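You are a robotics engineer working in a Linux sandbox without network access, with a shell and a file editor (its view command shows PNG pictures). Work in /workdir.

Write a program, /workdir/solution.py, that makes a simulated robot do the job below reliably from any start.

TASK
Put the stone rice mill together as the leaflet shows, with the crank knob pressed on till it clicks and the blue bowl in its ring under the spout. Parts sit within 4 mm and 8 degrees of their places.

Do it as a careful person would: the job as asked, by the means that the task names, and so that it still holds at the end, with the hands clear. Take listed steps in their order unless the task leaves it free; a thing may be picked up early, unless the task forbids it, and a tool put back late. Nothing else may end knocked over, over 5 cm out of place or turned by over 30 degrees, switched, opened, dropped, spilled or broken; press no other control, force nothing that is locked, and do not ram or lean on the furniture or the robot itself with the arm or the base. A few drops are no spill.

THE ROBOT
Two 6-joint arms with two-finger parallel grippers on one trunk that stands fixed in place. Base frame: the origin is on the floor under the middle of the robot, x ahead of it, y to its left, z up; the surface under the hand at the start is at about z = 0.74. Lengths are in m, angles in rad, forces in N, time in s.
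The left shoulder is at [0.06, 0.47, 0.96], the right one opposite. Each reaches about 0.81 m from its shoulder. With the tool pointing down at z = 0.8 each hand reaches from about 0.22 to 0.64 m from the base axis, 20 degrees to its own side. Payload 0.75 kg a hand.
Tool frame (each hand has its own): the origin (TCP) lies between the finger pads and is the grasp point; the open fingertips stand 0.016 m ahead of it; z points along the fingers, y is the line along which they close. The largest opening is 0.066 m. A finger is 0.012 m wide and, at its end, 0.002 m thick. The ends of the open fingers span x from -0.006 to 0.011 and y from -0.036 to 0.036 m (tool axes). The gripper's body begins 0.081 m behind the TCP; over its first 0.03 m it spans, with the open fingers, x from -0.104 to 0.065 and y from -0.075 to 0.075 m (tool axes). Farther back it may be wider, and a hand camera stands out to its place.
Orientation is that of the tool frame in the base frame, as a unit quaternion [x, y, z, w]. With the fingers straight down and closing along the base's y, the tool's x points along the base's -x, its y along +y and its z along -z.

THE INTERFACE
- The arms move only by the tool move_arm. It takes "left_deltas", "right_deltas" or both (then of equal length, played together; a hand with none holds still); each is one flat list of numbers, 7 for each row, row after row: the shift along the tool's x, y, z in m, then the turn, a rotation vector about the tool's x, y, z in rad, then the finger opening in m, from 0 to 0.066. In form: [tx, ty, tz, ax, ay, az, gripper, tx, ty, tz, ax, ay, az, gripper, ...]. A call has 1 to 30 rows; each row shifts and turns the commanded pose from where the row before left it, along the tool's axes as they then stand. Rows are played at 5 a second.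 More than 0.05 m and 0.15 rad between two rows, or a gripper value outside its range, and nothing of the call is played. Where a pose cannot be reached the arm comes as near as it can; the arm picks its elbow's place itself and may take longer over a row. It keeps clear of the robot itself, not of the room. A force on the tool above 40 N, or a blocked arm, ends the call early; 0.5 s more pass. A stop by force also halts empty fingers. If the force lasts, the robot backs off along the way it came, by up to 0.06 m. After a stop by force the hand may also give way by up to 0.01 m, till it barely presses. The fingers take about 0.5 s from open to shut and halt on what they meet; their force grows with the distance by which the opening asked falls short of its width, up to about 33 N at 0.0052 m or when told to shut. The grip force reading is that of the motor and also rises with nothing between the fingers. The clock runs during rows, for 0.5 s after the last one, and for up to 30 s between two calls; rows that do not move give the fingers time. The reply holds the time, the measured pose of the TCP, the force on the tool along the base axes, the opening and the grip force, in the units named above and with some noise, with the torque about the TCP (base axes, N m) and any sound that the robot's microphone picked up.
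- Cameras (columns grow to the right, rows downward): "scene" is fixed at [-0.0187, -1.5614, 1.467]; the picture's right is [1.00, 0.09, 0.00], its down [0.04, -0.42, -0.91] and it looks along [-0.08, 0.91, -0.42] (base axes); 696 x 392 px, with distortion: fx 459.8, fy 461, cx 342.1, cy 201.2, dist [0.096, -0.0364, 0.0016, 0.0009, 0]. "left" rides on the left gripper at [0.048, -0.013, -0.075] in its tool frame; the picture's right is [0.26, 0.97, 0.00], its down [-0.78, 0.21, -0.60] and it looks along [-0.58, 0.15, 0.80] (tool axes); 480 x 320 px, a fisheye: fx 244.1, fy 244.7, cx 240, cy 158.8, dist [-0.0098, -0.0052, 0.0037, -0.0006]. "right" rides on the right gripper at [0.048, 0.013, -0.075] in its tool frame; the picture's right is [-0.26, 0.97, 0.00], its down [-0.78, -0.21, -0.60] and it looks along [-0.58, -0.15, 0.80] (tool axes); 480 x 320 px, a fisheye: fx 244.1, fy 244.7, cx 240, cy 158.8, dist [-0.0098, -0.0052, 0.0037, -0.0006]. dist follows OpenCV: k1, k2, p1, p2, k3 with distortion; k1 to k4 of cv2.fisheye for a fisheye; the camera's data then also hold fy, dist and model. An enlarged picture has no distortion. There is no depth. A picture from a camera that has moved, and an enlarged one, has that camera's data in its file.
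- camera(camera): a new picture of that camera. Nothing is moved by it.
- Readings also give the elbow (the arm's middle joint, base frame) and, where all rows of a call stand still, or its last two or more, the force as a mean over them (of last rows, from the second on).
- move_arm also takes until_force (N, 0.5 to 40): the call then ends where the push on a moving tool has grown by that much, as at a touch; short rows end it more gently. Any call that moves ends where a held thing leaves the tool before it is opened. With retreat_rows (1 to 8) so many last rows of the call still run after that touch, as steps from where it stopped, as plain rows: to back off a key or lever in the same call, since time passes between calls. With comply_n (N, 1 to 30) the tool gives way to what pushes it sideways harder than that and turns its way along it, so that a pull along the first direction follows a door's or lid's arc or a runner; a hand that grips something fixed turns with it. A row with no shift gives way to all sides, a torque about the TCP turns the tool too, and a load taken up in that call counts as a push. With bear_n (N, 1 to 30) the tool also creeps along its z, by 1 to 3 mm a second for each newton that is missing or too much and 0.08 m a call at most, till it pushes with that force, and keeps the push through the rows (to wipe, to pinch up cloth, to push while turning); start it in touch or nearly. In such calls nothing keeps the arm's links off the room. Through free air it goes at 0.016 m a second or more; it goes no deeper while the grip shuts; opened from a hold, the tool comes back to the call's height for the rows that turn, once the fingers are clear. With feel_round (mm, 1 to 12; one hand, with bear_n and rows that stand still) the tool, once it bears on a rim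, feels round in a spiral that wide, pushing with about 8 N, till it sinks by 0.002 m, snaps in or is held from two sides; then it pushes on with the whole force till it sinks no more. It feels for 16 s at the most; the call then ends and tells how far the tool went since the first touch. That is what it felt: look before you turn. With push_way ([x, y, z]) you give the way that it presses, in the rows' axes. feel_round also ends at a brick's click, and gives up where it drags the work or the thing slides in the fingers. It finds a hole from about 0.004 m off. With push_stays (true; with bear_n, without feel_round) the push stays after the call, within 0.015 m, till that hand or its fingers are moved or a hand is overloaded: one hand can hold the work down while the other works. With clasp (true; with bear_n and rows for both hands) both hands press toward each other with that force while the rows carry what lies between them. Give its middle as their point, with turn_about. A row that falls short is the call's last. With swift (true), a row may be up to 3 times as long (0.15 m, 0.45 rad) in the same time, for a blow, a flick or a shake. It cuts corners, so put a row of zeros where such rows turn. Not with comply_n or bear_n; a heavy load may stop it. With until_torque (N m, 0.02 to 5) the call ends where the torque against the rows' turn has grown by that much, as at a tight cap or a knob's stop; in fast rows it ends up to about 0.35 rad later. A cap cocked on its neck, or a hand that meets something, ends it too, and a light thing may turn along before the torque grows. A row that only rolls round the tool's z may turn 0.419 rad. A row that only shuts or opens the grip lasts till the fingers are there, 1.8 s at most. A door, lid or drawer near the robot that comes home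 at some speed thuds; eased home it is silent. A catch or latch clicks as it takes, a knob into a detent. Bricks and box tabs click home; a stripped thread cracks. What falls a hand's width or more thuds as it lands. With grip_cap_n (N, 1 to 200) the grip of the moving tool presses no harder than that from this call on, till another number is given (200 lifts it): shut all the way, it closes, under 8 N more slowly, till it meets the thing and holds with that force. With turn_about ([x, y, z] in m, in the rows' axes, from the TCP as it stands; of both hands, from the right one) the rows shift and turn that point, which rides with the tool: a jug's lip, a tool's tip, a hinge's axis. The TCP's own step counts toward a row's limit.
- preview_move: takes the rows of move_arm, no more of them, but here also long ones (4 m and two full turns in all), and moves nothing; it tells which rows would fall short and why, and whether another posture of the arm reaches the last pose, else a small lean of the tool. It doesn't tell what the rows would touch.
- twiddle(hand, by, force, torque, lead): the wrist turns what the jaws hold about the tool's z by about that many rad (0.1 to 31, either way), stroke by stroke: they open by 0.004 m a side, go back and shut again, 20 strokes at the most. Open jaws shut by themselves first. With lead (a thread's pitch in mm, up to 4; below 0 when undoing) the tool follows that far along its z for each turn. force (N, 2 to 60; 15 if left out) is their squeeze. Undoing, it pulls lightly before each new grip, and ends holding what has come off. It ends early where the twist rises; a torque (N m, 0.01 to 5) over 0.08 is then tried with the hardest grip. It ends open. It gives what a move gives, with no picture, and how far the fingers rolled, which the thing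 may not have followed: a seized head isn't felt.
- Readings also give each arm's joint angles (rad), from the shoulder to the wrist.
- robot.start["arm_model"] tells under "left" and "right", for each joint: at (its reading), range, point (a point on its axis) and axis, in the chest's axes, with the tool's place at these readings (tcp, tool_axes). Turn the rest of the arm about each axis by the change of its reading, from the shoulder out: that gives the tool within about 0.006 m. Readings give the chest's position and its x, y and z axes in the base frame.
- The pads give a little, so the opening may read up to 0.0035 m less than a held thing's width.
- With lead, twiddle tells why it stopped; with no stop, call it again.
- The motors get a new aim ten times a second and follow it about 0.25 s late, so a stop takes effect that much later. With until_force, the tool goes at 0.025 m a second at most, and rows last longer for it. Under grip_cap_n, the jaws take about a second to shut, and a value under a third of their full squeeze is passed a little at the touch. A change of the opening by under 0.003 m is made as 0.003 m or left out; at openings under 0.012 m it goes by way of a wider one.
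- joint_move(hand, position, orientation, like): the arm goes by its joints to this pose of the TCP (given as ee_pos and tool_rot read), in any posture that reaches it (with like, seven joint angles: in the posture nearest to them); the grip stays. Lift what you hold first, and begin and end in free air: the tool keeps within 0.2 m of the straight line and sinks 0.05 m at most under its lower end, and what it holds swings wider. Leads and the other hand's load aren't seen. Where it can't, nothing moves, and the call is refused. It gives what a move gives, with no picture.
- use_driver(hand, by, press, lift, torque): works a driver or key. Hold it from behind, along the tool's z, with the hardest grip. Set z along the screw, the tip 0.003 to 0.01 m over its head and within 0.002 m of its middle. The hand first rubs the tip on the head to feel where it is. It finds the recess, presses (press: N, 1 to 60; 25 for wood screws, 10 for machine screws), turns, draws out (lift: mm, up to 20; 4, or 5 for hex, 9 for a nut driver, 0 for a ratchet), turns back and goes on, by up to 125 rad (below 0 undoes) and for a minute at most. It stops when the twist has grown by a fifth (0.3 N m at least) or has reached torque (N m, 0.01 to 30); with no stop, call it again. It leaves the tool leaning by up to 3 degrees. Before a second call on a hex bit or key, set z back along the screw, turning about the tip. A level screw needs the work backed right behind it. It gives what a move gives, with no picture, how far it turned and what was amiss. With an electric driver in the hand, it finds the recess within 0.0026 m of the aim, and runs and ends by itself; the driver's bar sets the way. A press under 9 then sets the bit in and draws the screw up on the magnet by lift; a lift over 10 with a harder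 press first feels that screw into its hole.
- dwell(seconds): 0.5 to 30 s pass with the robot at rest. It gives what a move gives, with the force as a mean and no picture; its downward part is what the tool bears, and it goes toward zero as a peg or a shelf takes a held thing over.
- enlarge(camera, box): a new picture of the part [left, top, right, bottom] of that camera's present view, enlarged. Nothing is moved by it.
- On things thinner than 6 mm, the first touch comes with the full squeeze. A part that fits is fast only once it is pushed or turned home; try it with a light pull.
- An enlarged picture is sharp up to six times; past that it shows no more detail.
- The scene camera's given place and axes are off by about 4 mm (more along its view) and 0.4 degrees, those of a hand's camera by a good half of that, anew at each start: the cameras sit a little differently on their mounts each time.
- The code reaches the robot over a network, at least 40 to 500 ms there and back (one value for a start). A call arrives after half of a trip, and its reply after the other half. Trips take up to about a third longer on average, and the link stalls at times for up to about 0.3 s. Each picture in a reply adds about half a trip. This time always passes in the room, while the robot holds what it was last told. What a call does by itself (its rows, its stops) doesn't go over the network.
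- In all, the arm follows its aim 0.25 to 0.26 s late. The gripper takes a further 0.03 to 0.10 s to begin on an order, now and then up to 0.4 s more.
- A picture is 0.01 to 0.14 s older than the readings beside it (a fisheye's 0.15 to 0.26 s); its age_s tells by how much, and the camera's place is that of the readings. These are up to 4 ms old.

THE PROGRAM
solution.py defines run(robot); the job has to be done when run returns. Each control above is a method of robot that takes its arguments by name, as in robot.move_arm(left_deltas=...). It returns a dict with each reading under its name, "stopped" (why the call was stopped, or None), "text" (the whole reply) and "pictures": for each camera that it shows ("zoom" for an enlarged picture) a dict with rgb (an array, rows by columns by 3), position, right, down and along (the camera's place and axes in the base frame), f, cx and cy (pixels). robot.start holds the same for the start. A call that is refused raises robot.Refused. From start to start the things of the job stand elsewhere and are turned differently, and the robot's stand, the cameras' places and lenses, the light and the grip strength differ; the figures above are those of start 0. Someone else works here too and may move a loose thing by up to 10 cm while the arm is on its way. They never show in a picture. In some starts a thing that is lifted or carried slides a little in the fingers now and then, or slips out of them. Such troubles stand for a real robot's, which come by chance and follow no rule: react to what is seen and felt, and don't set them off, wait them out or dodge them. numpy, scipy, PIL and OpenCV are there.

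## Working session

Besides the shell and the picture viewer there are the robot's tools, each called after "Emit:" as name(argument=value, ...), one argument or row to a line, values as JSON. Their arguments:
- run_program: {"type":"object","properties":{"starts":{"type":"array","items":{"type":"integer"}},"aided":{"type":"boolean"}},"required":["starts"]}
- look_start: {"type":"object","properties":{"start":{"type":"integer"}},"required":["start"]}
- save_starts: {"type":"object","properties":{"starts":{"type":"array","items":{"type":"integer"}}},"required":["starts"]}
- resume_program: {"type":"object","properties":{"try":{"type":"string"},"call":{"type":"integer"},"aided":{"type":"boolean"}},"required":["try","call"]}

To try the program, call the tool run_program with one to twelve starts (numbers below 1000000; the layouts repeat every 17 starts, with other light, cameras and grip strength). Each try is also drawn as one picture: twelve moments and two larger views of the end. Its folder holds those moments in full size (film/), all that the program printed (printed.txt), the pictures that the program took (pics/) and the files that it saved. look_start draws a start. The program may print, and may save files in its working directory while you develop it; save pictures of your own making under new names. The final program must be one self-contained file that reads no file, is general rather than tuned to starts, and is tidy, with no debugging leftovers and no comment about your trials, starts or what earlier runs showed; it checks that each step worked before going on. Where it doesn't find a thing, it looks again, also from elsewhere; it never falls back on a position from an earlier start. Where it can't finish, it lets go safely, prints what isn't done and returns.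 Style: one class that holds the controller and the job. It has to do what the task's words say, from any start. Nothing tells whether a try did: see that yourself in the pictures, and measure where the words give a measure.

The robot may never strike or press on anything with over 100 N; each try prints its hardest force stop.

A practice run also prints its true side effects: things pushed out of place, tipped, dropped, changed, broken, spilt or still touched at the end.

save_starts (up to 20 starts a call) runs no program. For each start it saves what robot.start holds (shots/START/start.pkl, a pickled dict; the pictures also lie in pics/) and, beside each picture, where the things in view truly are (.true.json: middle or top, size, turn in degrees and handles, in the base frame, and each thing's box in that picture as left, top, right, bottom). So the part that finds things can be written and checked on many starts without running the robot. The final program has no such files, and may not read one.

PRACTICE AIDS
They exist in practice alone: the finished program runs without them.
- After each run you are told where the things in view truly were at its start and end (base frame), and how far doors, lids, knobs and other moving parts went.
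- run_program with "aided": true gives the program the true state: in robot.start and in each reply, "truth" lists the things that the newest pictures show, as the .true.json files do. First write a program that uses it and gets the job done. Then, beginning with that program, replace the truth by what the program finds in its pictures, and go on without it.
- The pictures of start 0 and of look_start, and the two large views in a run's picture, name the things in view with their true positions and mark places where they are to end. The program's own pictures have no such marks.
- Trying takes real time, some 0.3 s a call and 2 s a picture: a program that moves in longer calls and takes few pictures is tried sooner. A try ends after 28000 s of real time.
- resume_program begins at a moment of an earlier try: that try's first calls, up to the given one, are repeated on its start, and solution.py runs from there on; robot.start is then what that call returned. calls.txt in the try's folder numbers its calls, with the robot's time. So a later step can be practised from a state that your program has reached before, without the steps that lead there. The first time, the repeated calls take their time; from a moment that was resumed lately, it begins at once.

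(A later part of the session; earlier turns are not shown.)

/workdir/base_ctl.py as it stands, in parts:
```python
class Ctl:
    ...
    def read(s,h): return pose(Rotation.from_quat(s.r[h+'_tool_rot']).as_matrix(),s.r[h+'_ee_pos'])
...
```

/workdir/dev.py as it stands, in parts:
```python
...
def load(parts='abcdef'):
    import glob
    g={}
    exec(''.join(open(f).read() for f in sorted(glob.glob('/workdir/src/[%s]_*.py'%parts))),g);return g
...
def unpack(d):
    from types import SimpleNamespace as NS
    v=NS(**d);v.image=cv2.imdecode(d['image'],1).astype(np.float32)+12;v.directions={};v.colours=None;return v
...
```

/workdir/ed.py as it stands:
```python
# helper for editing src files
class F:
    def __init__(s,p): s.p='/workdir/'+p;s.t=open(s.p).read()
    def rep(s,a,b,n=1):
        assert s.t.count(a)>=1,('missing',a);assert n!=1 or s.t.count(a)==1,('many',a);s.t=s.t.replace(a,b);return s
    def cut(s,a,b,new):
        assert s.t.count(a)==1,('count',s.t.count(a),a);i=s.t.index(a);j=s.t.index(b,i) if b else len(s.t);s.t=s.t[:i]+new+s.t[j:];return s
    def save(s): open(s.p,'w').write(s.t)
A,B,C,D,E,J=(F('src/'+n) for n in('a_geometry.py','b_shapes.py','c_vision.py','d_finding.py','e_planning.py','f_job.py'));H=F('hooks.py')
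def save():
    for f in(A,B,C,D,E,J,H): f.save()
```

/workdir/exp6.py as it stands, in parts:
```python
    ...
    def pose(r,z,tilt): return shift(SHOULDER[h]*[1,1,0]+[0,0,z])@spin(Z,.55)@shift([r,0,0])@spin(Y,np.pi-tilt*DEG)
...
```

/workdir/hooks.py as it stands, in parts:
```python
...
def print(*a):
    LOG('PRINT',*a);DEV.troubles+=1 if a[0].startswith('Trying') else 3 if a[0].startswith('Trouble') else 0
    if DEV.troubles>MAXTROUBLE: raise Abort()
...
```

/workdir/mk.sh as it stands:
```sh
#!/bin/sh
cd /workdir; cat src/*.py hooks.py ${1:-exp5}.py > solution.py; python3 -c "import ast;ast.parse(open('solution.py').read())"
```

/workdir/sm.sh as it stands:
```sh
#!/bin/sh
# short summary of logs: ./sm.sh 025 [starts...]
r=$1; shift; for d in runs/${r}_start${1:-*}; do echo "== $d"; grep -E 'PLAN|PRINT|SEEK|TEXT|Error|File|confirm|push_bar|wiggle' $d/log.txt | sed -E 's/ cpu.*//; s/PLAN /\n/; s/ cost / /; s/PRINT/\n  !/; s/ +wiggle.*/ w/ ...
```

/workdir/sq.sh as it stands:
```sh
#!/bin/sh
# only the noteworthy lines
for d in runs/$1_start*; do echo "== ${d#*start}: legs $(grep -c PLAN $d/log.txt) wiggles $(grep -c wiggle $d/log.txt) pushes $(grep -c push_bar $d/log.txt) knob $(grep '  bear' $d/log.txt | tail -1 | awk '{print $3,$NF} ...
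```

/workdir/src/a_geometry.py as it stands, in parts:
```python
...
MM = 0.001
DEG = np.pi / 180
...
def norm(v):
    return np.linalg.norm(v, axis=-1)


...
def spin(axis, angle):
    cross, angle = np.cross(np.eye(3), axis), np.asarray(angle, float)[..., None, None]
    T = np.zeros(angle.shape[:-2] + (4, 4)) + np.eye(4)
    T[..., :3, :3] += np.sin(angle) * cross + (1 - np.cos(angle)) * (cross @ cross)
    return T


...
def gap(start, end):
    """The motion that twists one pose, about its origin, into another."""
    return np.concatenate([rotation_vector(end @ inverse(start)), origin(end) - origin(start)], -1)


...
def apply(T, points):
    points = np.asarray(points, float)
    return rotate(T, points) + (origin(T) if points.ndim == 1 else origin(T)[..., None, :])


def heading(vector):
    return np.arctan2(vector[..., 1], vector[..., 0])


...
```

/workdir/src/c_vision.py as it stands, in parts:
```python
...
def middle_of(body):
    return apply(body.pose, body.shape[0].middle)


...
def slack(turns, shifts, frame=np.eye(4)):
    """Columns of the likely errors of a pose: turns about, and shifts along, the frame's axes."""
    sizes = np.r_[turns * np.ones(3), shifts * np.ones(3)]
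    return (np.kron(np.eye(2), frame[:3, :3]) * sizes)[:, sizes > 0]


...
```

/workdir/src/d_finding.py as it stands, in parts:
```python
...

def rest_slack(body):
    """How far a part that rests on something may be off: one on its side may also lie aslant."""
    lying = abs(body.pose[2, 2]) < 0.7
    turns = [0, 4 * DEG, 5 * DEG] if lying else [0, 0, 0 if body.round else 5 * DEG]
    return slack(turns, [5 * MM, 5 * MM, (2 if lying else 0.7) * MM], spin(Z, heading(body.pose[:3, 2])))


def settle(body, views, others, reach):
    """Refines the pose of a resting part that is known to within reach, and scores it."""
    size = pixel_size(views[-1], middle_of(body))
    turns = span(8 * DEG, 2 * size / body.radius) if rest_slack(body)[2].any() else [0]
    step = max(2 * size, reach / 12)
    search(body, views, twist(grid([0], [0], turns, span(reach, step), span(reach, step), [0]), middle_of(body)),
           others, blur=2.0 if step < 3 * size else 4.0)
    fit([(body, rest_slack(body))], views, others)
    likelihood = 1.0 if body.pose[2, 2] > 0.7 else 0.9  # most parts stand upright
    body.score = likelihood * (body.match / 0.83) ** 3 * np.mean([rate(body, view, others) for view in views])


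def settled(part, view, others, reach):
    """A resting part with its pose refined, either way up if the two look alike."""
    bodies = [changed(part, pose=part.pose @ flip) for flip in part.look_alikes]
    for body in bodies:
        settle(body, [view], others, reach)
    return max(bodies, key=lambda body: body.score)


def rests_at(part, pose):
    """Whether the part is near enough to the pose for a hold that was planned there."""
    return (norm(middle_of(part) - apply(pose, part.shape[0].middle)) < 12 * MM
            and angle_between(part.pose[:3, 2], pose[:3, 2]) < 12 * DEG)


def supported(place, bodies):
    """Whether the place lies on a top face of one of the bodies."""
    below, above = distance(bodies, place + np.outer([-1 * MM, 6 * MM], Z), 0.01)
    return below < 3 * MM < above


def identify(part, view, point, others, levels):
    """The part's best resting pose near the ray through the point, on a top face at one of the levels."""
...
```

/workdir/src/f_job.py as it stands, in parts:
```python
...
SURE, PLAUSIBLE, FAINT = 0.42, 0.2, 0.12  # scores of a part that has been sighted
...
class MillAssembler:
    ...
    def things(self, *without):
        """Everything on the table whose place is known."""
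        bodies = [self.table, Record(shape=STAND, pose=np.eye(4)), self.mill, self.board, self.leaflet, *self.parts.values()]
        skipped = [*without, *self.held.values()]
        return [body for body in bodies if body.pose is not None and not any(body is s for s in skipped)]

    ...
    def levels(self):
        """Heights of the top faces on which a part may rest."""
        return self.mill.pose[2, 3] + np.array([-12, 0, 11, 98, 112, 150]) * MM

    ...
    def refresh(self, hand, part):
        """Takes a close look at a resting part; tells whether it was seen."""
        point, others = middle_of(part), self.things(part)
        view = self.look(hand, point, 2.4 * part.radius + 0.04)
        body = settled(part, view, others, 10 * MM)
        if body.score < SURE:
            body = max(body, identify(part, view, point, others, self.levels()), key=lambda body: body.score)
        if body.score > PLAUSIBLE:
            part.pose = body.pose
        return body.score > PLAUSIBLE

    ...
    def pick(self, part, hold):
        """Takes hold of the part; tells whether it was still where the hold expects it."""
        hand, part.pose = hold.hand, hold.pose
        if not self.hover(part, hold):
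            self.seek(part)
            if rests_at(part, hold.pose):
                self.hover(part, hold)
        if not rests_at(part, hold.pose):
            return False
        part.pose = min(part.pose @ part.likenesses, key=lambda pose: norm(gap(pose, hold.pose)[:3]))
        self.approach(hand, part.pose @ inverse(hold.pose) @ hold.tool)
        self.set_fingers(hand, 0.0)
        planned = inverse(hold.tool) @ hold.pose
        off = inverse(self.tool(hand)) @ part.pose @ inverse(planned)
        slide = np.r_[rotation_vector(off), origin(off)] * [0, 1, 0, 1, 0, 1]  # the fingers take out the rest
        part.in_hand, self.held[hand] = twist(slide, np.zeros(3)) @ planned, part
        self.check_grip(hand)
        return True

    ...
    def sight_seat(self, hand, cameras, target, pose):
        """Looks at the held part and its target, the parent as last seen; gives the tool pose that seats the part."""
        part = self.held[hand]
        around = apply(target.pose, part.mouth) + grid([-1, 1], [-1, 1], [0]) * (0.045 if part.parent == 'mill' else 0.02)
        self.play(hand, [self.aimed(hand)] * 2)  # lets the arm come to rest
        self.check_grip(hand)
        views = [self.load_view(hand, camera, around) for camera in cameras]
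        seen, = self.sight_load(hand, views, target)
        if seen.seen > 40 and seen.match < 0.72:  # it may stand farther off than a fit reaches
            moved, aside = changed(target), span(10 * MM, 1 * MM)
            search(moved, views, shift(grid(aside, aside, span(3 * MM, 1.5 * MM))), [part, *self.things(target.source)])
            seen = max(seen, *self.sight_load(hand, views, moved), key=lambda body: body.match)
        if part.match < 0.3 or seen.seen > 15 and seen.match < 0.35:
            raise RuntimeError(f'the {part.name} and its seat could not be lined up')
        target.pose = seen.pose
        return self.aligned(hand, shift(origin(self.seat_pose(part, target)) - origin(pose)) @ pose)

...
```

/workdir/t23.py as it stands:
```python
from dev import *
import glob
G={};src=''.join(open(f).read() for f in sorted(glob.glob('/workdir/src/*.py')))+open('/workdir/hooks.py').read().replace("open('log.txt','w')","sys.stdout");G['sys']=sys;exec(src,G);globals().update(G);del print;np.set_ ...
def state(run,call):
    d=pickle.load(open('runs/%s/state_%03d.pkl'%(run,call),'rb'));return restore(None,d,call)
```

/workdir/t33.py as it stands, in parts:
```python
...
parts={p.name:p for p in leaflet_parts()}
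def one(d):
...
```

View /tmp/a.png

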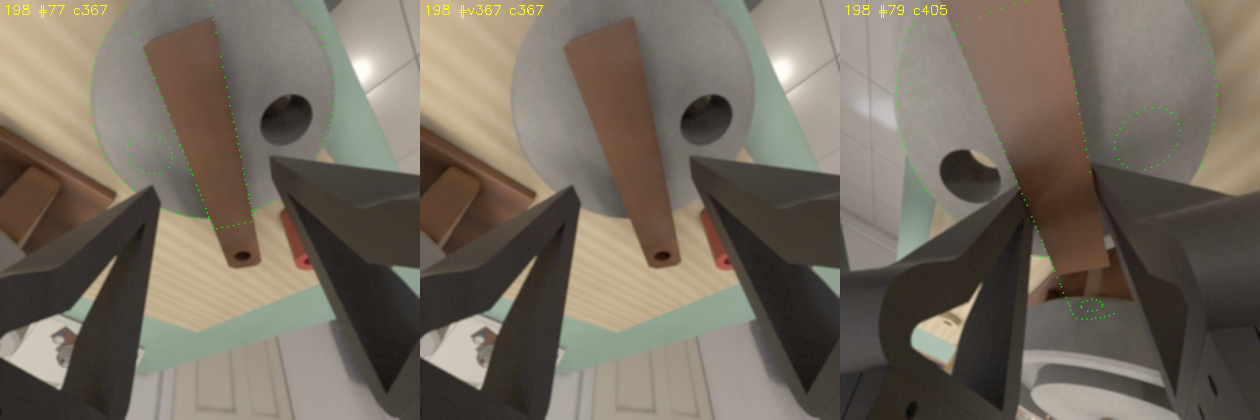

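```bash
cd /workdir && export OMP_NUM_THREADS=1 && cat > t55.py <<'E'
from t23 import *
import re,multiprocessing as mp
rs=G['rest_slack']
def work(run):
    out=[]
    try: D=pickle.load(open('runs/%s/data.pkl'%run,'rb'))
    except Exception: return out
    V={v['call']:v for v in D['views']};L=open('runs/%s/log.txt'%run).read().split('\n');snaps=[int(l.split()[1]) for l in L if l.startswith('SNAP')]
    for i,l in enumerate(L):
        if l.startswith('SNAP'): snap=int(l.split()[1])
        mm=re.match(r'  refresh#(\d+) stone',l)
        if not mm: continue
        calls=D['fits'][int(mm[1])][1];m=state(run,snap);p=m.parts['stone']
        v=unpack(V[calls[0]]);v.call=calls[0];others=m.things(p);row=[]
        for t,z in((0,.7),(1,2),(2,3)):
            G['rest_slack']=lambda b:slack(np.array([t,t,5])*DEG,np.array([5,5,z])*MM)
            b=settled(p,v,others,10*MM);row+=[b.score,b.match,np.arccos(min(1,b.pose[2,2]))/DEG,(apply(b.pose,.05*Z)-apply(p.pose,.05*Z))[2]*1e3]
        out.append((run,row))
    return out
if __name__=='__main__':
    with mp.Pool(2) as P: R=sum(P.map(work,[r for r in sorted(os.listdir('runs')) if r[:3] in('042','044','045','046')],1),[])
    A=np.array([r[1] for r in R]);np.set_printoptions(precision=2,suppress=True,linewidth=160);print(len(A));print(np.percentile(A,[0,5,25,50,95,100],axis=0))
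    for r in R:
        if r[1][0]<.5: print(r[0],np.array(r[1]))
E
timeout 570 python3 t55.py 2>&1 | tail -30
```

```text
71
[[ 0.26  0.65  0.   -0.96  0.41  0.74  0.03 -1.31  0.4   0.74  0.04 -1.35]
 [ 0.39  0.76  0.   -0.81  0.47  0.78  0.09 -1.15  0.46  0.78  0.08 -1.16]
 [ 0.56  0.82  0.   -0.42  0.6   0.83  0.18 -0.49  0.6   0.83  0.19 -0.5 ]
 [ 0.61  0.84  0.    0.07  0.63  0.85  0.28  0.07  0.63  0.85  0.31  0.09]
 [ 0.74  0.87  0.2   0.68  0.78  0.87  1.15  0.99  0.79  0.87  1.32  1.04]
 [ 0.93  0.88  0.78  1.85  0.92  0.88  1.35  2.68  0.91  0.88  1.47  2.75]]
042_start138 [ 0.49  0.79  0.78 -0.4   0.48  0.79  0.69 -0.59  0.49  0.79  0.68 -0.61]
042_start152 [ 0.42  0.78  0.   -0.14  0.43  0.78  0.16 -0.06  0.43  0.77  1.16  0.94]
044_start155 [ 0.5   0.84  0.55 -0.43  0.61  0.85  0.14 -0.2   0.6   0.85  0.15 -0.18]
044_start164 [0.36 0.73 0.   1.77 0.42 0.74 0.91 2.29 0.4  0.74 0.93 2.56]
044_start167 [ 0.4   0.76  0.   -0.1   0.52  0.8   1.19  0.    0.51  0.8   1.35  0.02]
044_start169 [0.35 0.75 0.   0.07 0.45 0.78 1.02 0.98 0.45 0.78 1.16 1.07]
045_start164 [0.37 0.74 0.   1.85 0.41 0.74 1.12 2.34 0.4  0.74 1.11 2.36]
045_start175 [ 0.49  0.82  0.   -0.57  0.58  0.83  1.23 -0.29  0.59  0.84  1.32 -0.3 ]
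046_start189 [ 0.45  0.79  0.43 -0.15  0.48  0.81  0.38 -0.27  0.47  0.8   0.37 -0.28]
046_start198 [0.26 0.65 0.   0.98 0.64 0.82 0.43 2.68 0.62 0.81 0.45 2.75]
046_start201 [ 0.46  0.82  0.   -0.73  0.6   0.84  1.35 -0.11  0.6   0.83  1.47 -0.1 ]
046_start203 [0.42 0.77 0.   0.41 0.5  0.8  1.04 0.62 0.48 0.8  1.31 0.71]
```

```bash
cd /workdir && export OMP_NUM_THREADS=1 && cat > e1.py <<'E'
from ed import *
D.cut("def rest_slack(body):","def settle(",'''def rest_slack(body):
    """How far a part that rests on something may be off: one that lies or is large may also seem aslant."""
    turns = [0, 4, 5] if abs(body.pose[2, 2]) < 0.7 else [0, 0, 0] if body.round else [1, 1, 5]
    return slack(np.array(turns) * DEG, np.array([5, 5, 2 if any(turns) else 0.7]) * MM,
                 spin(Z, heading(body.pose[:3, 2])))


''')
D.cut("def rests_at(part, pose):","def supported(",'''def nearest_likeness(part, pose):
    """The one of the part's equal poses that is turned most like the given one."""
    return min(part.pose @ part.likenesses, key=lambda likeness: norm(gap(likeness, pose)[:3]))


def rests_at(part, pose):
    """Whether the part is near enough to the pose for a hold that was planned there."""
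    return (norm(middle_of(part) - apply(pose, part.shape[0].middle)) < 12 * MM
            and norm(gap(nearest_likeness(part, pose), pose)[:3]) < 13 * DEG)


''')
J.rep("        part.pose = min(part.pose @ part.likenesses, key=lambda pose: norm(gap(pose, hold.pose)[:3]))\n","        part.pose = nearest_likeness(part, hold.pose)\n")
J.rep('''        if body.score < SURE:
            body = max(body, identify(part, view, point, others, self.levels()), key=lambda body: body.score)
''','''        if body.score < SURE:  # it may rest in another way
            rival = identify(part, view, point, others, self.levels())
            body = rival if rival.score > 1.7 * body.score else body
''')
save()
E
python3 e1.py; grep -n -B12 -A6 "RAISE" runs/046_start203/log.txt | cut -c1-150; grep -n -B16 -A3 "RAISE" runs/046_start188/log.txt | cut -c1-170
```

```text
508-    s573 err [-0.8  0.1 -1.6] [-0.   0.8  0.8] aim [-2.8 -0.6  7.7] F [17.  1.  9.]
509-    s574 err [-0.8 -0.1 -1.7] [-0.2  0.7  0.6] aim [-3.2 -0.6  6.2] F [10.  0.  8.]
510-    s575 err [-0.  -0.1 -1.5] [-0.2  0.7  0.6] aim [-2.8 -0.6  4.8] F [16.  1. 10.]
511-    s576 err [ 0.5 -0.4 -1.7] [-0.3  0.7  0.5] aim [-2.3 -0.8  3.1] F [-2. -0.  4.]
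512-    s577 err [ 0.3 -0.1 -1.7] [-0.1  0.7  0.3] aim [-2.  -0.8  1.6] F [11. -0. 11.]
513-    s578 err [-0.6  0.1 -1.4] [ 0.3  1.  -0.4] aim [-2.5 -0.9  0.4] F [ 8. -0.  9.]
514-    s579 err [ 0.9 -0.2 -1.7] [ 0.1  0.6 -0.3] aim [-1.5 -1.1 -1.3] F [-11.  -1.   3.]
515-    s580 err [ 0.9 -0.3 -1.7] [ 0.   0.6 -0.5] aim [-0.9 -1.3 -2.8] F [-4. -0.  7.]
516-    s581 err [-1.2  0.5 -1.6] [ 0.1  1.  -0.6] aim [-2.1 -0.8 -4.1] F [ 9. -0. 13.]
517-    s582 err [-1.2 -0.3 -1.5] [-0.2  1.  -0.7] aim [-2.7 -1.1 -5.5] F [-5. -1.  8.]
518-    s583 err [-0.8 -0.  -1.4] [-0.3  1.  -0.8] aim [-3.  -0.9 -6.9] F [-1. -0.  8.]
519-    s584 err [-0.5  1.1 -1.4] [-0.   0.9 -0.9] aim [-3.1  0.2 -8.4] F [-2. -1.  9.]
520:  RAISE approach the left hand met something on its way
521-  load#81 c585 grip 0.92 slid [ 0.2 -0.1 -0.2] [ 0.  -0.1 -0. ] tilt 1.1 cpu 0.1
522-PRINT Trying again: the left hand met something on its way.
523-    rose 24 of 24
524- insert 586 35 [-0.68  0.61  1.1  -0.06  0.83  0.1 ]
525-  watch 2 0.24
526-  load#82 c590 grip 0.89 slid [-0.3  0.3  0.3] [-0.   0.1  0. ] tilt 1.6 | tgt 0.87/98 [-1.   0.7  0.3] rel [-4.3  1.3 25.1] cpu 0.3
133-    press
134-    s183 err [ -1.1   0.2 -14.5] [-0.2  0.5  0.3] aim [0.  0.1 7.2] F [2. 1. 3.]
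135-    s184 err [ -1.1   0.  -12.3] [-0.2  0.5  0.3] aim [ 0.1 -0.1  7. ] F [ 2. -0.  4.]
136-    s185 err [ -0.8   0.  -10.6] [-0.2  0.5  0.3] aim [ 0.4 -0.1  6.7] F [2. 0. 3.]
137-    s186 err [-0.5  0.1 -9.1] [-0.2  0.5  0.3] aim [0.8 0.  6.2] F [1. 0. 3.]
138-    s187 err [-0.2  0.2 -7.7] [-0.2  0.5  0.3] aim [1.  0.1 5.6] F [2. 0. 4.]
139-    s188 err [-0.5  0.  -5.1] [-0.2  0.5  0.3] aim [ 0.7 -0.1  6.2] F [-0. -0.  3.]
140-    s189 err [-0.5  0.1 -3.3] [-0.2  0.6  0.3] aim [0.8 0.  6. ] F [2. 1. 5.]
141-    s190 err [-0.5  0.1 -1.7] [-0.2  0.6  0.3] aim [0.8 0.  5.6] F [-0. -1.  5.]
142-    s191 err [-0.7  0.1 -0.5] [-0.2  0.6  0.3] aim [0.7 0.  4.8] F [-6. -0.  5.]
143-    s192 err [-1.2  0.1 -0.3] [-0.2  0.8  0.2] aim [0.2 0.  3. ] F [-5. -1.  8.]
144-    s193 err [-1.5  0.1 -0.1] [-0.2  0.9  0.2] aim [-0.1  0.   1.2] F [ 1.  1. 10.]
145-    s194 err [-1.9  0.4 -0.1] [-0.2  1.   0.2] aim [-0.4  0.2 -0.8] F [-1. -0. 13.]
146-  pressed c194 to 0.1
147-  load#26 c197 bush 0.82 slid [ 0.7  0.2 -0.8] [ 0.5  1.3 -0.2] tilt 0.4 | tgt 0.68/54 [-1.9 -1.8  1.8] rel [  2.6   2.6 -23.1] cpu 0.2
148-  load#27 c197 bush 0.87 slid [ 0.3  0.2 -0.2] [-0.3  0.5  0.1] tilt 0.6 | tgt 0.76/64 [ 4.3  3.6 -2. ] rel [ -4.   -2.9 -19.1] cpu 0.3
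149:  RAISE insert the bush did not go in
150-  load#28 c198 bush 0.84 slid [ 0.3 -0.2 -0.4] [-0.  -0.2  0. ] tilt 0.4 cpu 0.1
151-PRINT Trying again: the bush did not go in.
152-    rose 44 of 46
```

```bash
cd /workdir && export OMP_NUM_THREADS=1 && cat > e1.py <<'E'
from ed import *
J.rep('''        if seen.seen > 40 and seen.match < 0.72:  # it may stand farther off than a fit reaches
''','''        uncovered = part.pose[2, 3] > around[0, 2]
        if uncovered and seen.seen > 40 and seen.match < 0.72:  # it may stand farther off than a fit reaches
''')
save()
E
python3 e1.py; ./mk.sh
```

```text
(no output)
```

Emit:
run_program(
  starts=[198,204,206,209,211,212,214,215,216,217,218,220],
)

```text
start 198: the program ran to its end; ended at 878 s after 763 calls; force stops 0; side effects: none; picture: runs/047_start198/film.png
truly, at the start (base frame, m): mill base middle [0.492, -0.187, 0.808], turned -88.0 degrees; pivot peg middle [0.244, -0.352, 0.748], turned -76.0 degrees; bronze bush middle [0.493, -0.471, 0.761], turned 15.0 degrees; top stone middle [0.483, 0.109, 0.782], turned -70.0 degrees; crank pin middle [0.395, -0.49, 0.797], turned -46.0 degrees; crank grip middle [0.318, 0.107, 0.779], turned 85.0 degrees; rice hopper middle [0.658, -0.275, 0.773], turned -97.0 degrees; small blue bowl middle [0.475, -0.569, 0.773], turned -4.0 degrees; crank knob middle [0.286, 0.24, 0.762], turned 22.0 degrees; mill board middle [0.452, -0.16, 0.753], turned -88.0 degrees
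truly, at the end (base frame, m): mill base middle [0.493, -0.187, 0.808], turned -88.0 degrees; pivot peg middle [0.492, -0.129, 0.864], turned 103.0 degrees; bronze bush middle [0.492, -0.128, 0.873], turned 40.0 degrees; top stone middle [0.492, -0.11, 0.894], turned 91.0 degrees; crank pin middle [0.492, -0.044, 0.949], turned -120.0 degrees; crank grip middle [0.492, -0.044, 0.956], turned 72.0 degrees; rice hopper middle [0.454, -0.127, 0.921], turned -67.0 degrees; small blue bowl middle [0.497, -0.298, 0.785], turned 32.0 degrees; crank knob middle [0.492, -0.044, 0.996], turned 113.0 degrees; mill board middle [0.452, -0.16, 0.753], turned -88.0 degrees

start 204: the program ran to its end; ended at 885 s after 731 calls; force stops 0; side effects: none; picture: runs/047_start204/film.png
truly, at the start (base frame, m): mill base middle [0.482, -0.097, 0.808], turned -89.0 degrees; pivot peg middle [0.476, -0.524, 0.748], turned -7.0 degrees; bronze bush middle [0.401, -0.327, 0.761], turned -45.0 degrees; top stone middle [0.43, 0.173, 0.782], turned 87.0 degrees; crank pin middle [0.274, -0.318, 0.797], turned 160.0 degrees; crank grip middle [0.323, 0.091, 0.779], turned -126.0 degrees; rice hopper middle [0.516, -0.376, 0.785], turned 49.0 degrees; small blue bowl middle [0.304, -0.102, 0.773], turned -178.0 degrees; crank knob middle [0.311, 0.319, 0.762], turned 133.0 degrees; mill board middle [0.441, -0.071, 0.753], turned -89.0 degrees
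truly, at the end (base frame, m): mill base middle [0.483, -0.098, 0.808], turned -89.0 degrees; pivot peg middle [0.481, -0.041, 0.863], turned -10.0 degrees; bronze bush middle [0.48, -0.042, 0.873], turned -101.0 degrees; top stone middle [0.48, -0.024, 0.894], turned 91.0 degrees; crank pin middle [0.48, 0.041, 0.949], turned -107.0 degrees; crank grip middle [0.48, 0.041, 0.956], turned 114.0 degrees; rice hopper middle [0.442, -0.042, 0.921], turned 81.0 degrees; small blue bowl middle [0.486, -0.21, 0.785], turned 175.0 degrees; crank knob middle [0.48, 0.041, 0.996], turned 15.0 degrees

start 206: the program ran to its end; ended at 1055 s after 750 calls; force stops 0; side effects: none; picture: runs/047_start206/film.png
truly, at the start (base frame, m): mill base middle [0.525, 0.074, 0.808], turned -164.0 degrees; pivot peg middle [0.561, -0.366, 0.748], turned 178.0 degrees; bronze bush middle [0.478, -0.249, 0.761], turned -91.0 degrees; top stone middle [0.657, 0.38, 0.782], turned 62.0 degrees; crank pin middle [0.363, -0.3, 0.785], turned -140.0 degrees; crank grip middle [0.497, 0.267, 0.779], turned -14.0 degrees; rice hopper middle [0.698, -0.18, 0.785], turned -126.0 degrees; small blue bowl middle [0.396, -0.168, 0.774], turned -104.0 degrees; crank knob middle [0.49, 0.457, 0.762], turned -13.0 degrees; mill board middle [0.551, 0.078, 0.753], turned -90.0 degrees
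truly, at the end (base frame, m): mill base middle [0.525, 0.074, 0.808], turned -164.0 degrees; bronze bush middle [0.58, 0.089, 0.873], turned -53.0 degrees; top stone middle [0.598, 0.093, 0.894], turned 16.0 degrees; crank pin middle [0.661, 0.11, 0.949], turned -109.0 degrees; crank grip middle [0.661, 0.109, 0.956], turned 60.0 degrees; rice hopper middle [0.571, 0.125, 0.921], turned -84.0 degrees; small blue bowl middle [0.417, 0.044, 0.785], turned -91.0 degrees; crank knob middle [0.661, 0.11, 0.996], turned 63.0 degrees

start 209: the program ran to its end; ended at 1033 s after 731 calls; force stops 0; side effects: none; picture: runs/047_start209/film.png
truly, at the start (base frame, m): mill base middle [0.54, -0.031, 0.808], turned -89.0 degrees; pivot peg middle [0.374, -0.383, 0.775], turned 169.0 degrees; bronze bush middle [0.444, -0.448, 0.753], turned 0.0 degrees; top stone middle [0.587, 0.281, 0.782], turned -32.0 degrees; crank pin middle [0.429, -0.24, 0.797], turned 19.0 degrees; crank grip middle [0.355, 0.255, 0.779], turned 15.0 degrees; rice hopper middle [0.56, -0.368, 0.785], turned 117.0 degrees; small blue bowl middle [0.339, -0.065, 0.773], turned 115.0 degrees; crank knob middle [0.327, 0.128, 0.762], turned -54.0 degrees; mill board middle [0.5, -0.004, 0.753], turned -89.0 degrees
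truly, at the end (base frame, m): mill base middle [0.541, -0.031, 0.808], turned -89.0 degrees; pivot peg middle [0.541, 0.026, 0.863], turned -55.0 degrees; bronze bush middle [0.541, 0.026, 0.873], turned -145.0 degrees; top stone middle [0.542, 0.043, 0.894], turned 91.0 degrees; crank pin middle [0.542, 0.108, 0.949], turned 61.0 degrees; crank grip middle [0.542, 0.108, 0.956], turned 120.0 degrees; rice hopper middle [0.503, 0.025, 0.921], turned -107.0 degrees; small blue bowl middle [0.542, -0.143, 0.785], turned 105.0 degrees; crank knob middle [0.542, 0.108, 0.996], turned -174.0 degrees

start 211: the program ran to its end; ended at 1319 s after 876 calls; force stops 0; side effects: none; picture: runs/047_start211/film.png
truly, at the start (base frame, m): mill base middle [0.586, 0.006, 0.808], turned -93.0 degrees; pivot peg middle [0.389, -0.24, 0.775], turned -138.0 degrees; bronze bush middle [0.588, -0.386, 0.761], turned -54.0 degrees; top stone middle [0.638, 0.265, 0.782], turned 167.0 degrees; crank pin middle [0.422, -0.387, 0.785], turned 12.0 degrees; crank grip middle [0.459, 0.185, 0.779], turned 20.0 degrees; rice hopper middle [0.663, -0.26, 0.785], turned -167.0 degrees; small blue bowl middle [0.393, -0.101, 0.773], turned 146.0 degrees; crank knob middle [0.472, 0.358, 0.762], turned -93.0 degrees; mill board middle [0.548, 0.036, 0.753], turned -93.0 degrees
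truly, at the end (base frame, m): mill base middle [0.587, 0.006, 0.808], turned -93.0 degrees; pivot peg middle [0.591, 0.063, 0.864], turned -82.0 degrees; top stone middle [0.594, 0.081, 0.894], turned 87.0 degrees; crank pin middle [0.597, 0.146, 0.949], turned 88.0 degrees; crank grip middle [0.598, 0.146, 0.956], turned 108.0 degrees; rice hopper middle [0.554, 0.065, 0.921], turned -126.0 degrees; small blue bowl middle [0.58, -0.106, 0.785], turned 99.0 degrees; crank knob middle [0.597, 0.146, 0.996], turned 7.0 degrees

start 212: the program ran to its end; ended at 1030 s after 761 calls; force stops 0; side effects: none; picture: runs/047_start212/film.png
truly, at the start (base frame, m): mill base middle [0.541, -0.149, 0.808], turned -90.0 degrees; pivot peg middle [0.544, -0.527, 0.775], turned -76.0 degrees; bronze bush middle [0.511, -0.342, 0.761], turned 60.0 degrees; top stone middle [0.503, 0.164, 0.782], turned 101.0 degrees; crank pin middle [0.331, -0.367, 0.797], turned 113.0 degrees; crank grip middle [0.354, -0.029, 0.779], turned -155.0 degrees; rice hopper middle [0.645, -0.484, 0.785], turned 20.0 degrees; small blue bowl middle [0.326, -0.27, 0.773], turned 89.0 degrees; crank knob middle [0.35, 0.22, 0.762], turned -59.0 degrees; mill board middle [0.501, -0.122, 0.753], turned -90.0 degrees
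truly, at the end (base frame, m): mill base middle [0.542, -0.149, 0.808], turned -90.0 degrees; top stone middle [0.544, -0.073, 0.894], turned 89.0 degrees; crank pin middle [0.545, -0.007, 0.949], turned -123.0 degrees; crank grip middle [0.545, -0.006, 0.956], turned -96.0 degrees; rice hopper middle [0.505, -0.089, 0.921], turned 65.0 degrees; small blue bowl middle [0.542, -0.261, 0.785], turned 110.0 degrees; crank knob middle [0.545, -0.007, 0.996], turned -180.0 degrees

start 214: the program ran to its end; ended at 861 s after 728 calls; force stops 0; side effects: none; picture: runs/047_start214/film.png
truly, at the start (base frame, m): mill base middle [0.491, -0.099, 0.808], turned -90.0 degrees; pivot peg middle [0.492, -0.459, 0.775], turned -36.0 degrees; bronze bush middle [0.402, -0.388, 0.761], turned 126.0 degrees; top stone middle [0.497, 0.211, 0.782], turned 45.0 degrees; crank pin middle [0.453, -0.391, 0.797], turned -86.0 degrees; crank grip middle [0.295, 0.057, 0.779], turned 0.0 degrees; rice hopper middle [0.663, -0.427, 0.761], turned -92.0 degrees; small blue bowl middle [0.309, -0.217, 0.773], turned -177.0 degrees; crank knob middle [0.284, 0.227, 0.762], turned -82.0 degrees; mill board middle [0.451, -0.072, 0.753], turned -90.0 degrees
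truly, at the end (base frame, m): mill base middle [0.491, -0.099, 0.808], turned -90.0 degrees; bronze bush middle [0.491, -0.043, 0.873], turned -172.0 degrees; top stone middle [0.49, -0.026, 0.894], turned 91.0 degrees; crank pin middle [0.49, 0.039, 0.949], turned -174.0 degrees; crank grip middle [0.491, 0.04, 0.956], turned -105.0 degrees; rice hopper middle [0.452, -0.043, 0.921], turned -51.0 degrees; small blue bowl middle [0.491, -0.211, 0.785], turned -180.0 degrees; crank knob middle [0.49, 0.039, 0.996], turned 38.0 degrees

start 215: the program ran to its end; ended at 1234 s after 762 calls; force stops 0; side effects: none; picture: runs/047_start215/film.png
truly, at the start (base frame, m): mill base middle [0.492, -0.187, 0.808], turned -88.0 degrees; pivot peg middle [0.244, -0.352, 0.748], turned -76.0 degrees; bronze bush middle [0.493, -0.471, 0.761], turned 15.0 degrees; top stone middle [0.483, 0.109, 0.782], turned -70.0 degrees; crank pin middle [0.395, -0.49, 0.797], turned -46.0 degrees; crank grip middle [0.318, 0.107, 0.779], turned 85.0 degrees; rice hopper middle [0.658, -0.275, 0.773], turned -97.0 degrees; small blue bowl middle [0.475, -0.569, 0.773], turned -4.0 degrees; crank knob middle [0.286, 0.24, 0.762], turned 22.0 degrees; mill board middle [0.452, -0.16, 0.753], turned -88.0 degrees
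truly, at the end (base frame, m): mill base middle [0.493, -0.187, 0.808], turned -88.0 degrees; pivot peg middle [0.491, -0.129, 0.863], turned 103.0 degrees; bronze bush middle [0.491, -0.129, 0.873], turned 46.0 degrees; top stone middle [0.491, -0.112, 0.894], turned 92.0 degrees; crank pin middle [0.488, -0.046, 0.949], turned 59.0 degrees; crank grip middle [0.489, -0.046, 0.956], turned 71.0 degrees; rice hopper middle [0.453, -0.13, 0.921], turned -67.0 degrees; small blue bowl middle [0.495, -0.298, 0.785], turned 48.0 degrees; crank knob middle [0.488, -0.046, 0.996], turned 116.0 degrees; mill board middle [0.452, -0.16, 0.753], turned -88.0 degrees

start 216: the program ran to its end; ended at 1301 s after 870 calls; force stops 0; side effects: none; picture: runs/047_start216/film.png
truly, at the start (base frame, m): mill base middle [0.544, -0.107, 0.808], turned -90.0 degrees; pivot peg middle [0.521, -0.371, 0.775], turned 101.0 degrees; bronze bush middle [0.394, -0.113, 0.761], turned 50.0 degrees; top stone middle [0.579, 0.213, 0.782], turned -34.0 degrees; crank pin middle [0.327, -0.363, 0.797], turned 124.0 degrees; crank grip middle [0.424, 0.116, 0.779], turned 86.0 degrees; rice hopper middle [0.677, -0.343, 0.785], turned 106.0 degrees; small blue bowl middle [0.353, -0.25, 0.773], turned 126.0 degrees; crank knob middle [0.437, 0.241, 0.762], turned 150.0 degrees; mill board middle [0.504, -0.079, 0.753], turned -90.0 degrees
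truly, at the end (base frame, m): mill base middle [0.546, -0.106, 0.808], turned -90.0 degrees; pivot peg middle [0.547, -0.049, 0.864], turned 78.0 degrees; bronze bush middle [0.547, -0.049, 0.873], turned -102.0 degrees; top stone middle [0.548, -0.031, 0.894], turned 91.0 degrees; crank pin middle [0.548, 0.034, 0.949], turned 162.0 degrees; crank grip middle [0.548, 0.034, 0.956], turned 175.0 degrees; rice hopper middle [0.51, -0.049, 0.921], turned 136.0 degrees; small blue bowl middle [0.547, -0.218, 0.785], turned 123.0 degrees; crank knob middle [0.548, 0.034, 0.996], turned 11.0 degrees

start 217: the program ran to its end; ended at 459 s after 341 calls; force stops 4, the hardest at 40 N; side effects: mill runner is still touched; mill runner does not stay where it was left; picture: runs/047_start217/film.png
truly, at the start (base frame, m): mill base middle [0.541, 0.001, 0.808], turned -90.0 degrees; pivot peg middle [0.377, -0.421, 0.748], turned -175.0 degrees; bronze bush middle [0.46, -0.361, 0.761], turned 28.0 degrees; top stone middle [0.507, 0.321, 0.782], turned -76.0 degrees; crank pin middle [0.469, -0.293, 0.797], turned 65.0 degrees; crank grip middle [0.406, 0.192, 0.779], turned -109.0 degrees; rice hopper middle [0.701, -0.304, 0.773], turned -114.0 degrees; small blue bowl middle [0.324, 0.05, 0.773], turned -146.0 degrees; crank knob middle [0.328, 0.38, 0.762], turned -33.0 degrees; mill board middle [0.501, 0.028, 0.753], turned -90.0 degrees
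truly, at the end (base frame, m): mill base middle [0.541, 0.001, 0.808], turned -90.0 degrees; pivot peg middle [0.541, 0.058, 0.863], turned -101.0 degrees; bronze bush middle [0.541, 0.057, 0.873], turned 72.0 degrees; top stone middle [0.525, 0.078, 0.945], turned 120.0 degrees; crank pin middle [0.469, -0.293, 0.797], turned 65.0 degrees; crank grip middle [0.406, 0.192, 0.779], turned -109.0 degrees; rice hopper middle [0.701, -0.304, 0.773], turned -114.0 degrees; small blue bowl middle [0.324, 0.05, 0.773], turned -146.0 degrees; crank knob middle [0.328, 0.38, 0.762], turned -33.0 degrees; mill board middle [0.501, 0.028, 0.753], turned -90.0 degrees; mill leaflet middle [0.862, 0.296, 0.873], turned -91.0 degrees

start 218: the program ran to its end; ended at 954 s after 773 calls; force stops 0; side effects: none; picture: runs/047_start218/film.png
truly, at the start (base frame, m): mill base middle [0.591, 0.001, 0.808], turned -90.0 degrees; pivot peg middle [0.395, -0.364, 0.775], turned -23.0 degrees; bronze bush middle [0.391, -0.126, 0.761], turned 107.0 degrees; top stone middle [0.612, 0.316, 0.782], turned -75.0 degrees; crank pin middle [0.568, -0.23, 0.797], turned 180.0 degrees; crank grip middle [0.488, 0.213, 0.779], turned 42.0 degrees; rice hopper middle [0.729, -0.29, 0.785], turned -84.0 degrees; small blue bowl middle [0.393, -0.022, 0.773], turned 131.0 degrees; crank knob middle [0.46, 0.341, 0.762], turned 100.0 degrees; mill board middle [0.551, 0.028, 0.753], turned -90.0 degrees
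truly, at the end (base frame, m): mill base middle [0.592, 0.0, 0.808], turned -90.0 degrees; pivot peg middle [0.592, 0.057, 0.863], turned 34.0 degrees; bronze bush middle [0.593, 0.057, 0.873], turned 95.0 degrees; top stone middle [0.593, 0.074, 0.894], turned 90.0 degrees; crank grip middle [0.594, 0.139, 0.956], turned 151.0 degrees; rice hopper middle [0.554, 0.057, 0.921], turned -35.0 degrees; small blue bowl middle [0.591, -0.111, 0.785], turned 91.0 degrees; crank knob middle [0.594, 0.139, 0.996], turned -34.0 degrees

start 220: the program ran to its end; ended at 878 s after 733 calls; force stops 0; side effects: none; picture: runs/047_start220/film.png
truly, at the start (base frame, m): mill base middle [0.546, -0.073, 0.808], turned -89.0 degrees; pivot peg middle [0.538, -0.348, 0.775], turned 172.0 degrees; bronze bush middle [0.492, -0.304, 0.761], turned -12.0 degrees; top stone middle [0.566, 0.244, 0.782], turned -28.0 degrees; crank pin middle [0.366, -0.412, 0.797], turned -8.0 degrees; crank grip middle [0.417, 0.216, 0.779], turned 101.0 degrees; rice hopper middle [0.715, -0.294, 0.773], turned 26.0 degrees; small blue bowl middle [0.371, -0.274, 0.773], turned 16.0 degrees; crank knob middle [0.403, 0.332, 0.762], turned 54.0 degrees; mill board middle [0.506, -0.047, 0.753], turned -89.0 degrees
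truly, at the end (base frame, m): mill base middle [0.547, -0.073, 0.808], turned -89.0 degrees; pivot peg middle [0.546, -0.016, 0.864], turned -78.0 degrees; bronze bush middle [0.547, -0.016, 0.873], turned -112.0 degrees; top stone middle [0.547, 0.0, 0.894], turned 91.0 degrees; crank pin middle [0.547, 0.065, 0.949], turned 38.0 degrees; crank grip middle [0.547, 0.065, 0.956], turned -137.0 degrees; rice hopper middle [0.509, -0.017, 0.921], turned 60.0 degrees; small blue bowl middle [0.549, -0.185, 0.785], turned 32.0 degrees; crank knob middle [0.547, 0.065, 0.996], turned 145.0 degrees
```

```bash
cd /workdir; export OMP_NUM_THREADS=1; ./sq.sh 047 | cut -c1-200; ./sm.sh 047 217 | cut -c1-200
```

```text
== 198: legs 10 wiggles 3 pushes 1 knob -9 True pokes 0 bowl [ 1.   0.7 -0. ] True
== 204: legs 8 wiggles 2 pushes 3 knob -8 True pokes 0 bowl [ 0.7  0.6 -0.1] True
== 206: legs 12 wiggles 7 pushes 0 knob -9 True pokes 0 bowl [ 0.4  1.2 -0.5] True
== 209: legs 10 wiggles 2 pushes 1 knob -8 True pokes 0 bowl [ 0.7  0.9 -0.2] True
== 211: legs 12 wiggles 4 pushes 2 knob -6 True pokes 1 bowl [-0.5  0.3 -0.3] True
== 212: legs 10 wiggles 1 pushes 2 knob -9 True pokes 0 bowl [ 0.5  0.6 -0.2] True
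  STOP stopped in row 6 (right hand): the held thing left the tool
PRINT Trouble: the right arm was stopped: stopped in row 6 (right hand): the held thing left the tool
  SEEK stone [0.38 0.11 0.82]
== 214: legs 9 wiggles 4 pushes 2 knob -9 True pokes 0 bowl [-0.4  0.7  0.1] True
== 215: legs 10 wiggles 5 pushes 0 knob -8 True pokes 0 bowl [-0.5  1.2 -0.1] True
== 216: legs 11 wiggles 5 pushes 4 knob -8 True pokes 0 bowl [ 1.2  0.9 -0.2] True
  SEEK knob [0.44 0.24 0.76]
== 217: legs 5 wiggles 3 pushes 0 knob  pokes 0 bowl 
  STOP stopped in row 6 (left hand): the held thing left the tool
PRINT Trouble: the left arm was stopped: stopped in row 6 (left hand): the held thing left the tool
  SEEK bush [ 0.37 -0.06  0.79]
  STOP stopped in row 10 (left hand): the force on the tool passed its limit at 40 N 
PRINT Trying again: the left arm was stopped: stopped in row 10 (left hand): the force on the tool passed its limit at 40 N 
PRINT Trying again: the left hand met something on its way.
PRINT Trying again: the left hand met something on its way.
  STOP stopped in row 1 (left hand): the force on the tool passed its limit at 40 N 
PRINT Trying again: the left arm was stopped: stopped in row 1 (left hand): the force on the tool passed its limit at 40 N 
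  STOP stopped in row 4 (left hand): the force on the tool passed its limit at 40 N 
PRINT Trying again: the left arm was stopped: stopped in row 4 (left hand): the force on the tool passed its limit at 40 N 
  STOP stopped in row 6 (left hand): the force on the tool passed its limit at 40 N 
PRINT Trying again: the left arm was stopped: stopped in row 6 (left hand): the force on the tool passed its limit at 40 N 
== 218: legs 11 wiggles 9 pushes 1 knob -8 True pokes 0 bowl [-0.5  1.5 -0.3] True
== 220: legs 10 wiggles 8 pushes 1 knob -9 True pokes 0 bowl [-0.   0.  -0.5] True
== runs/047_start217
peg right 5.1 40^ seat t=122 w w w ok#13 0.89/103 0.77 [0.2 0.2 0. ] True
bush right 4.4 0 [ 0.37 -0.06 0.75] t=219
bush left 2.4 25 seat t=269
 ! Trouble: the left arm was stopped: stopped in row 6 (left hand): the held thing left the tool; the commanded pose is now the measured one. SEEK bush [ 0.37 -0.06 0.79]
bush left 2.4 25 seat t=301 ok#38 0.87/224 0.82 [-0.2 0.1 -0.1] True
stone left 3.4 25 seat t=374
 ! Trying again: the left arm was stopped: stopped in row 10 (left hand): the force on the tool passed its limit at 40 N 
 ! Trying again: the left hand met something on its way.
 ! Trying again: the left hand met something on its way.
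 ! Trying again: the left arm was stopped: stopped in row 1 (left hand): the force on the tool passed its limit at 40 N 
 ! Trying again: the left arm was stopped: stopped in row 4 (left hand): the force on the tool passed its limit at 40 N 
 ! Trying again: the left arm was stopped: stopped in row 6 (left hand): the force on the tool passed its limit at 40 N  File "solution.py", line 2029, in run File "solution.py", line 1891, in run Fil
```

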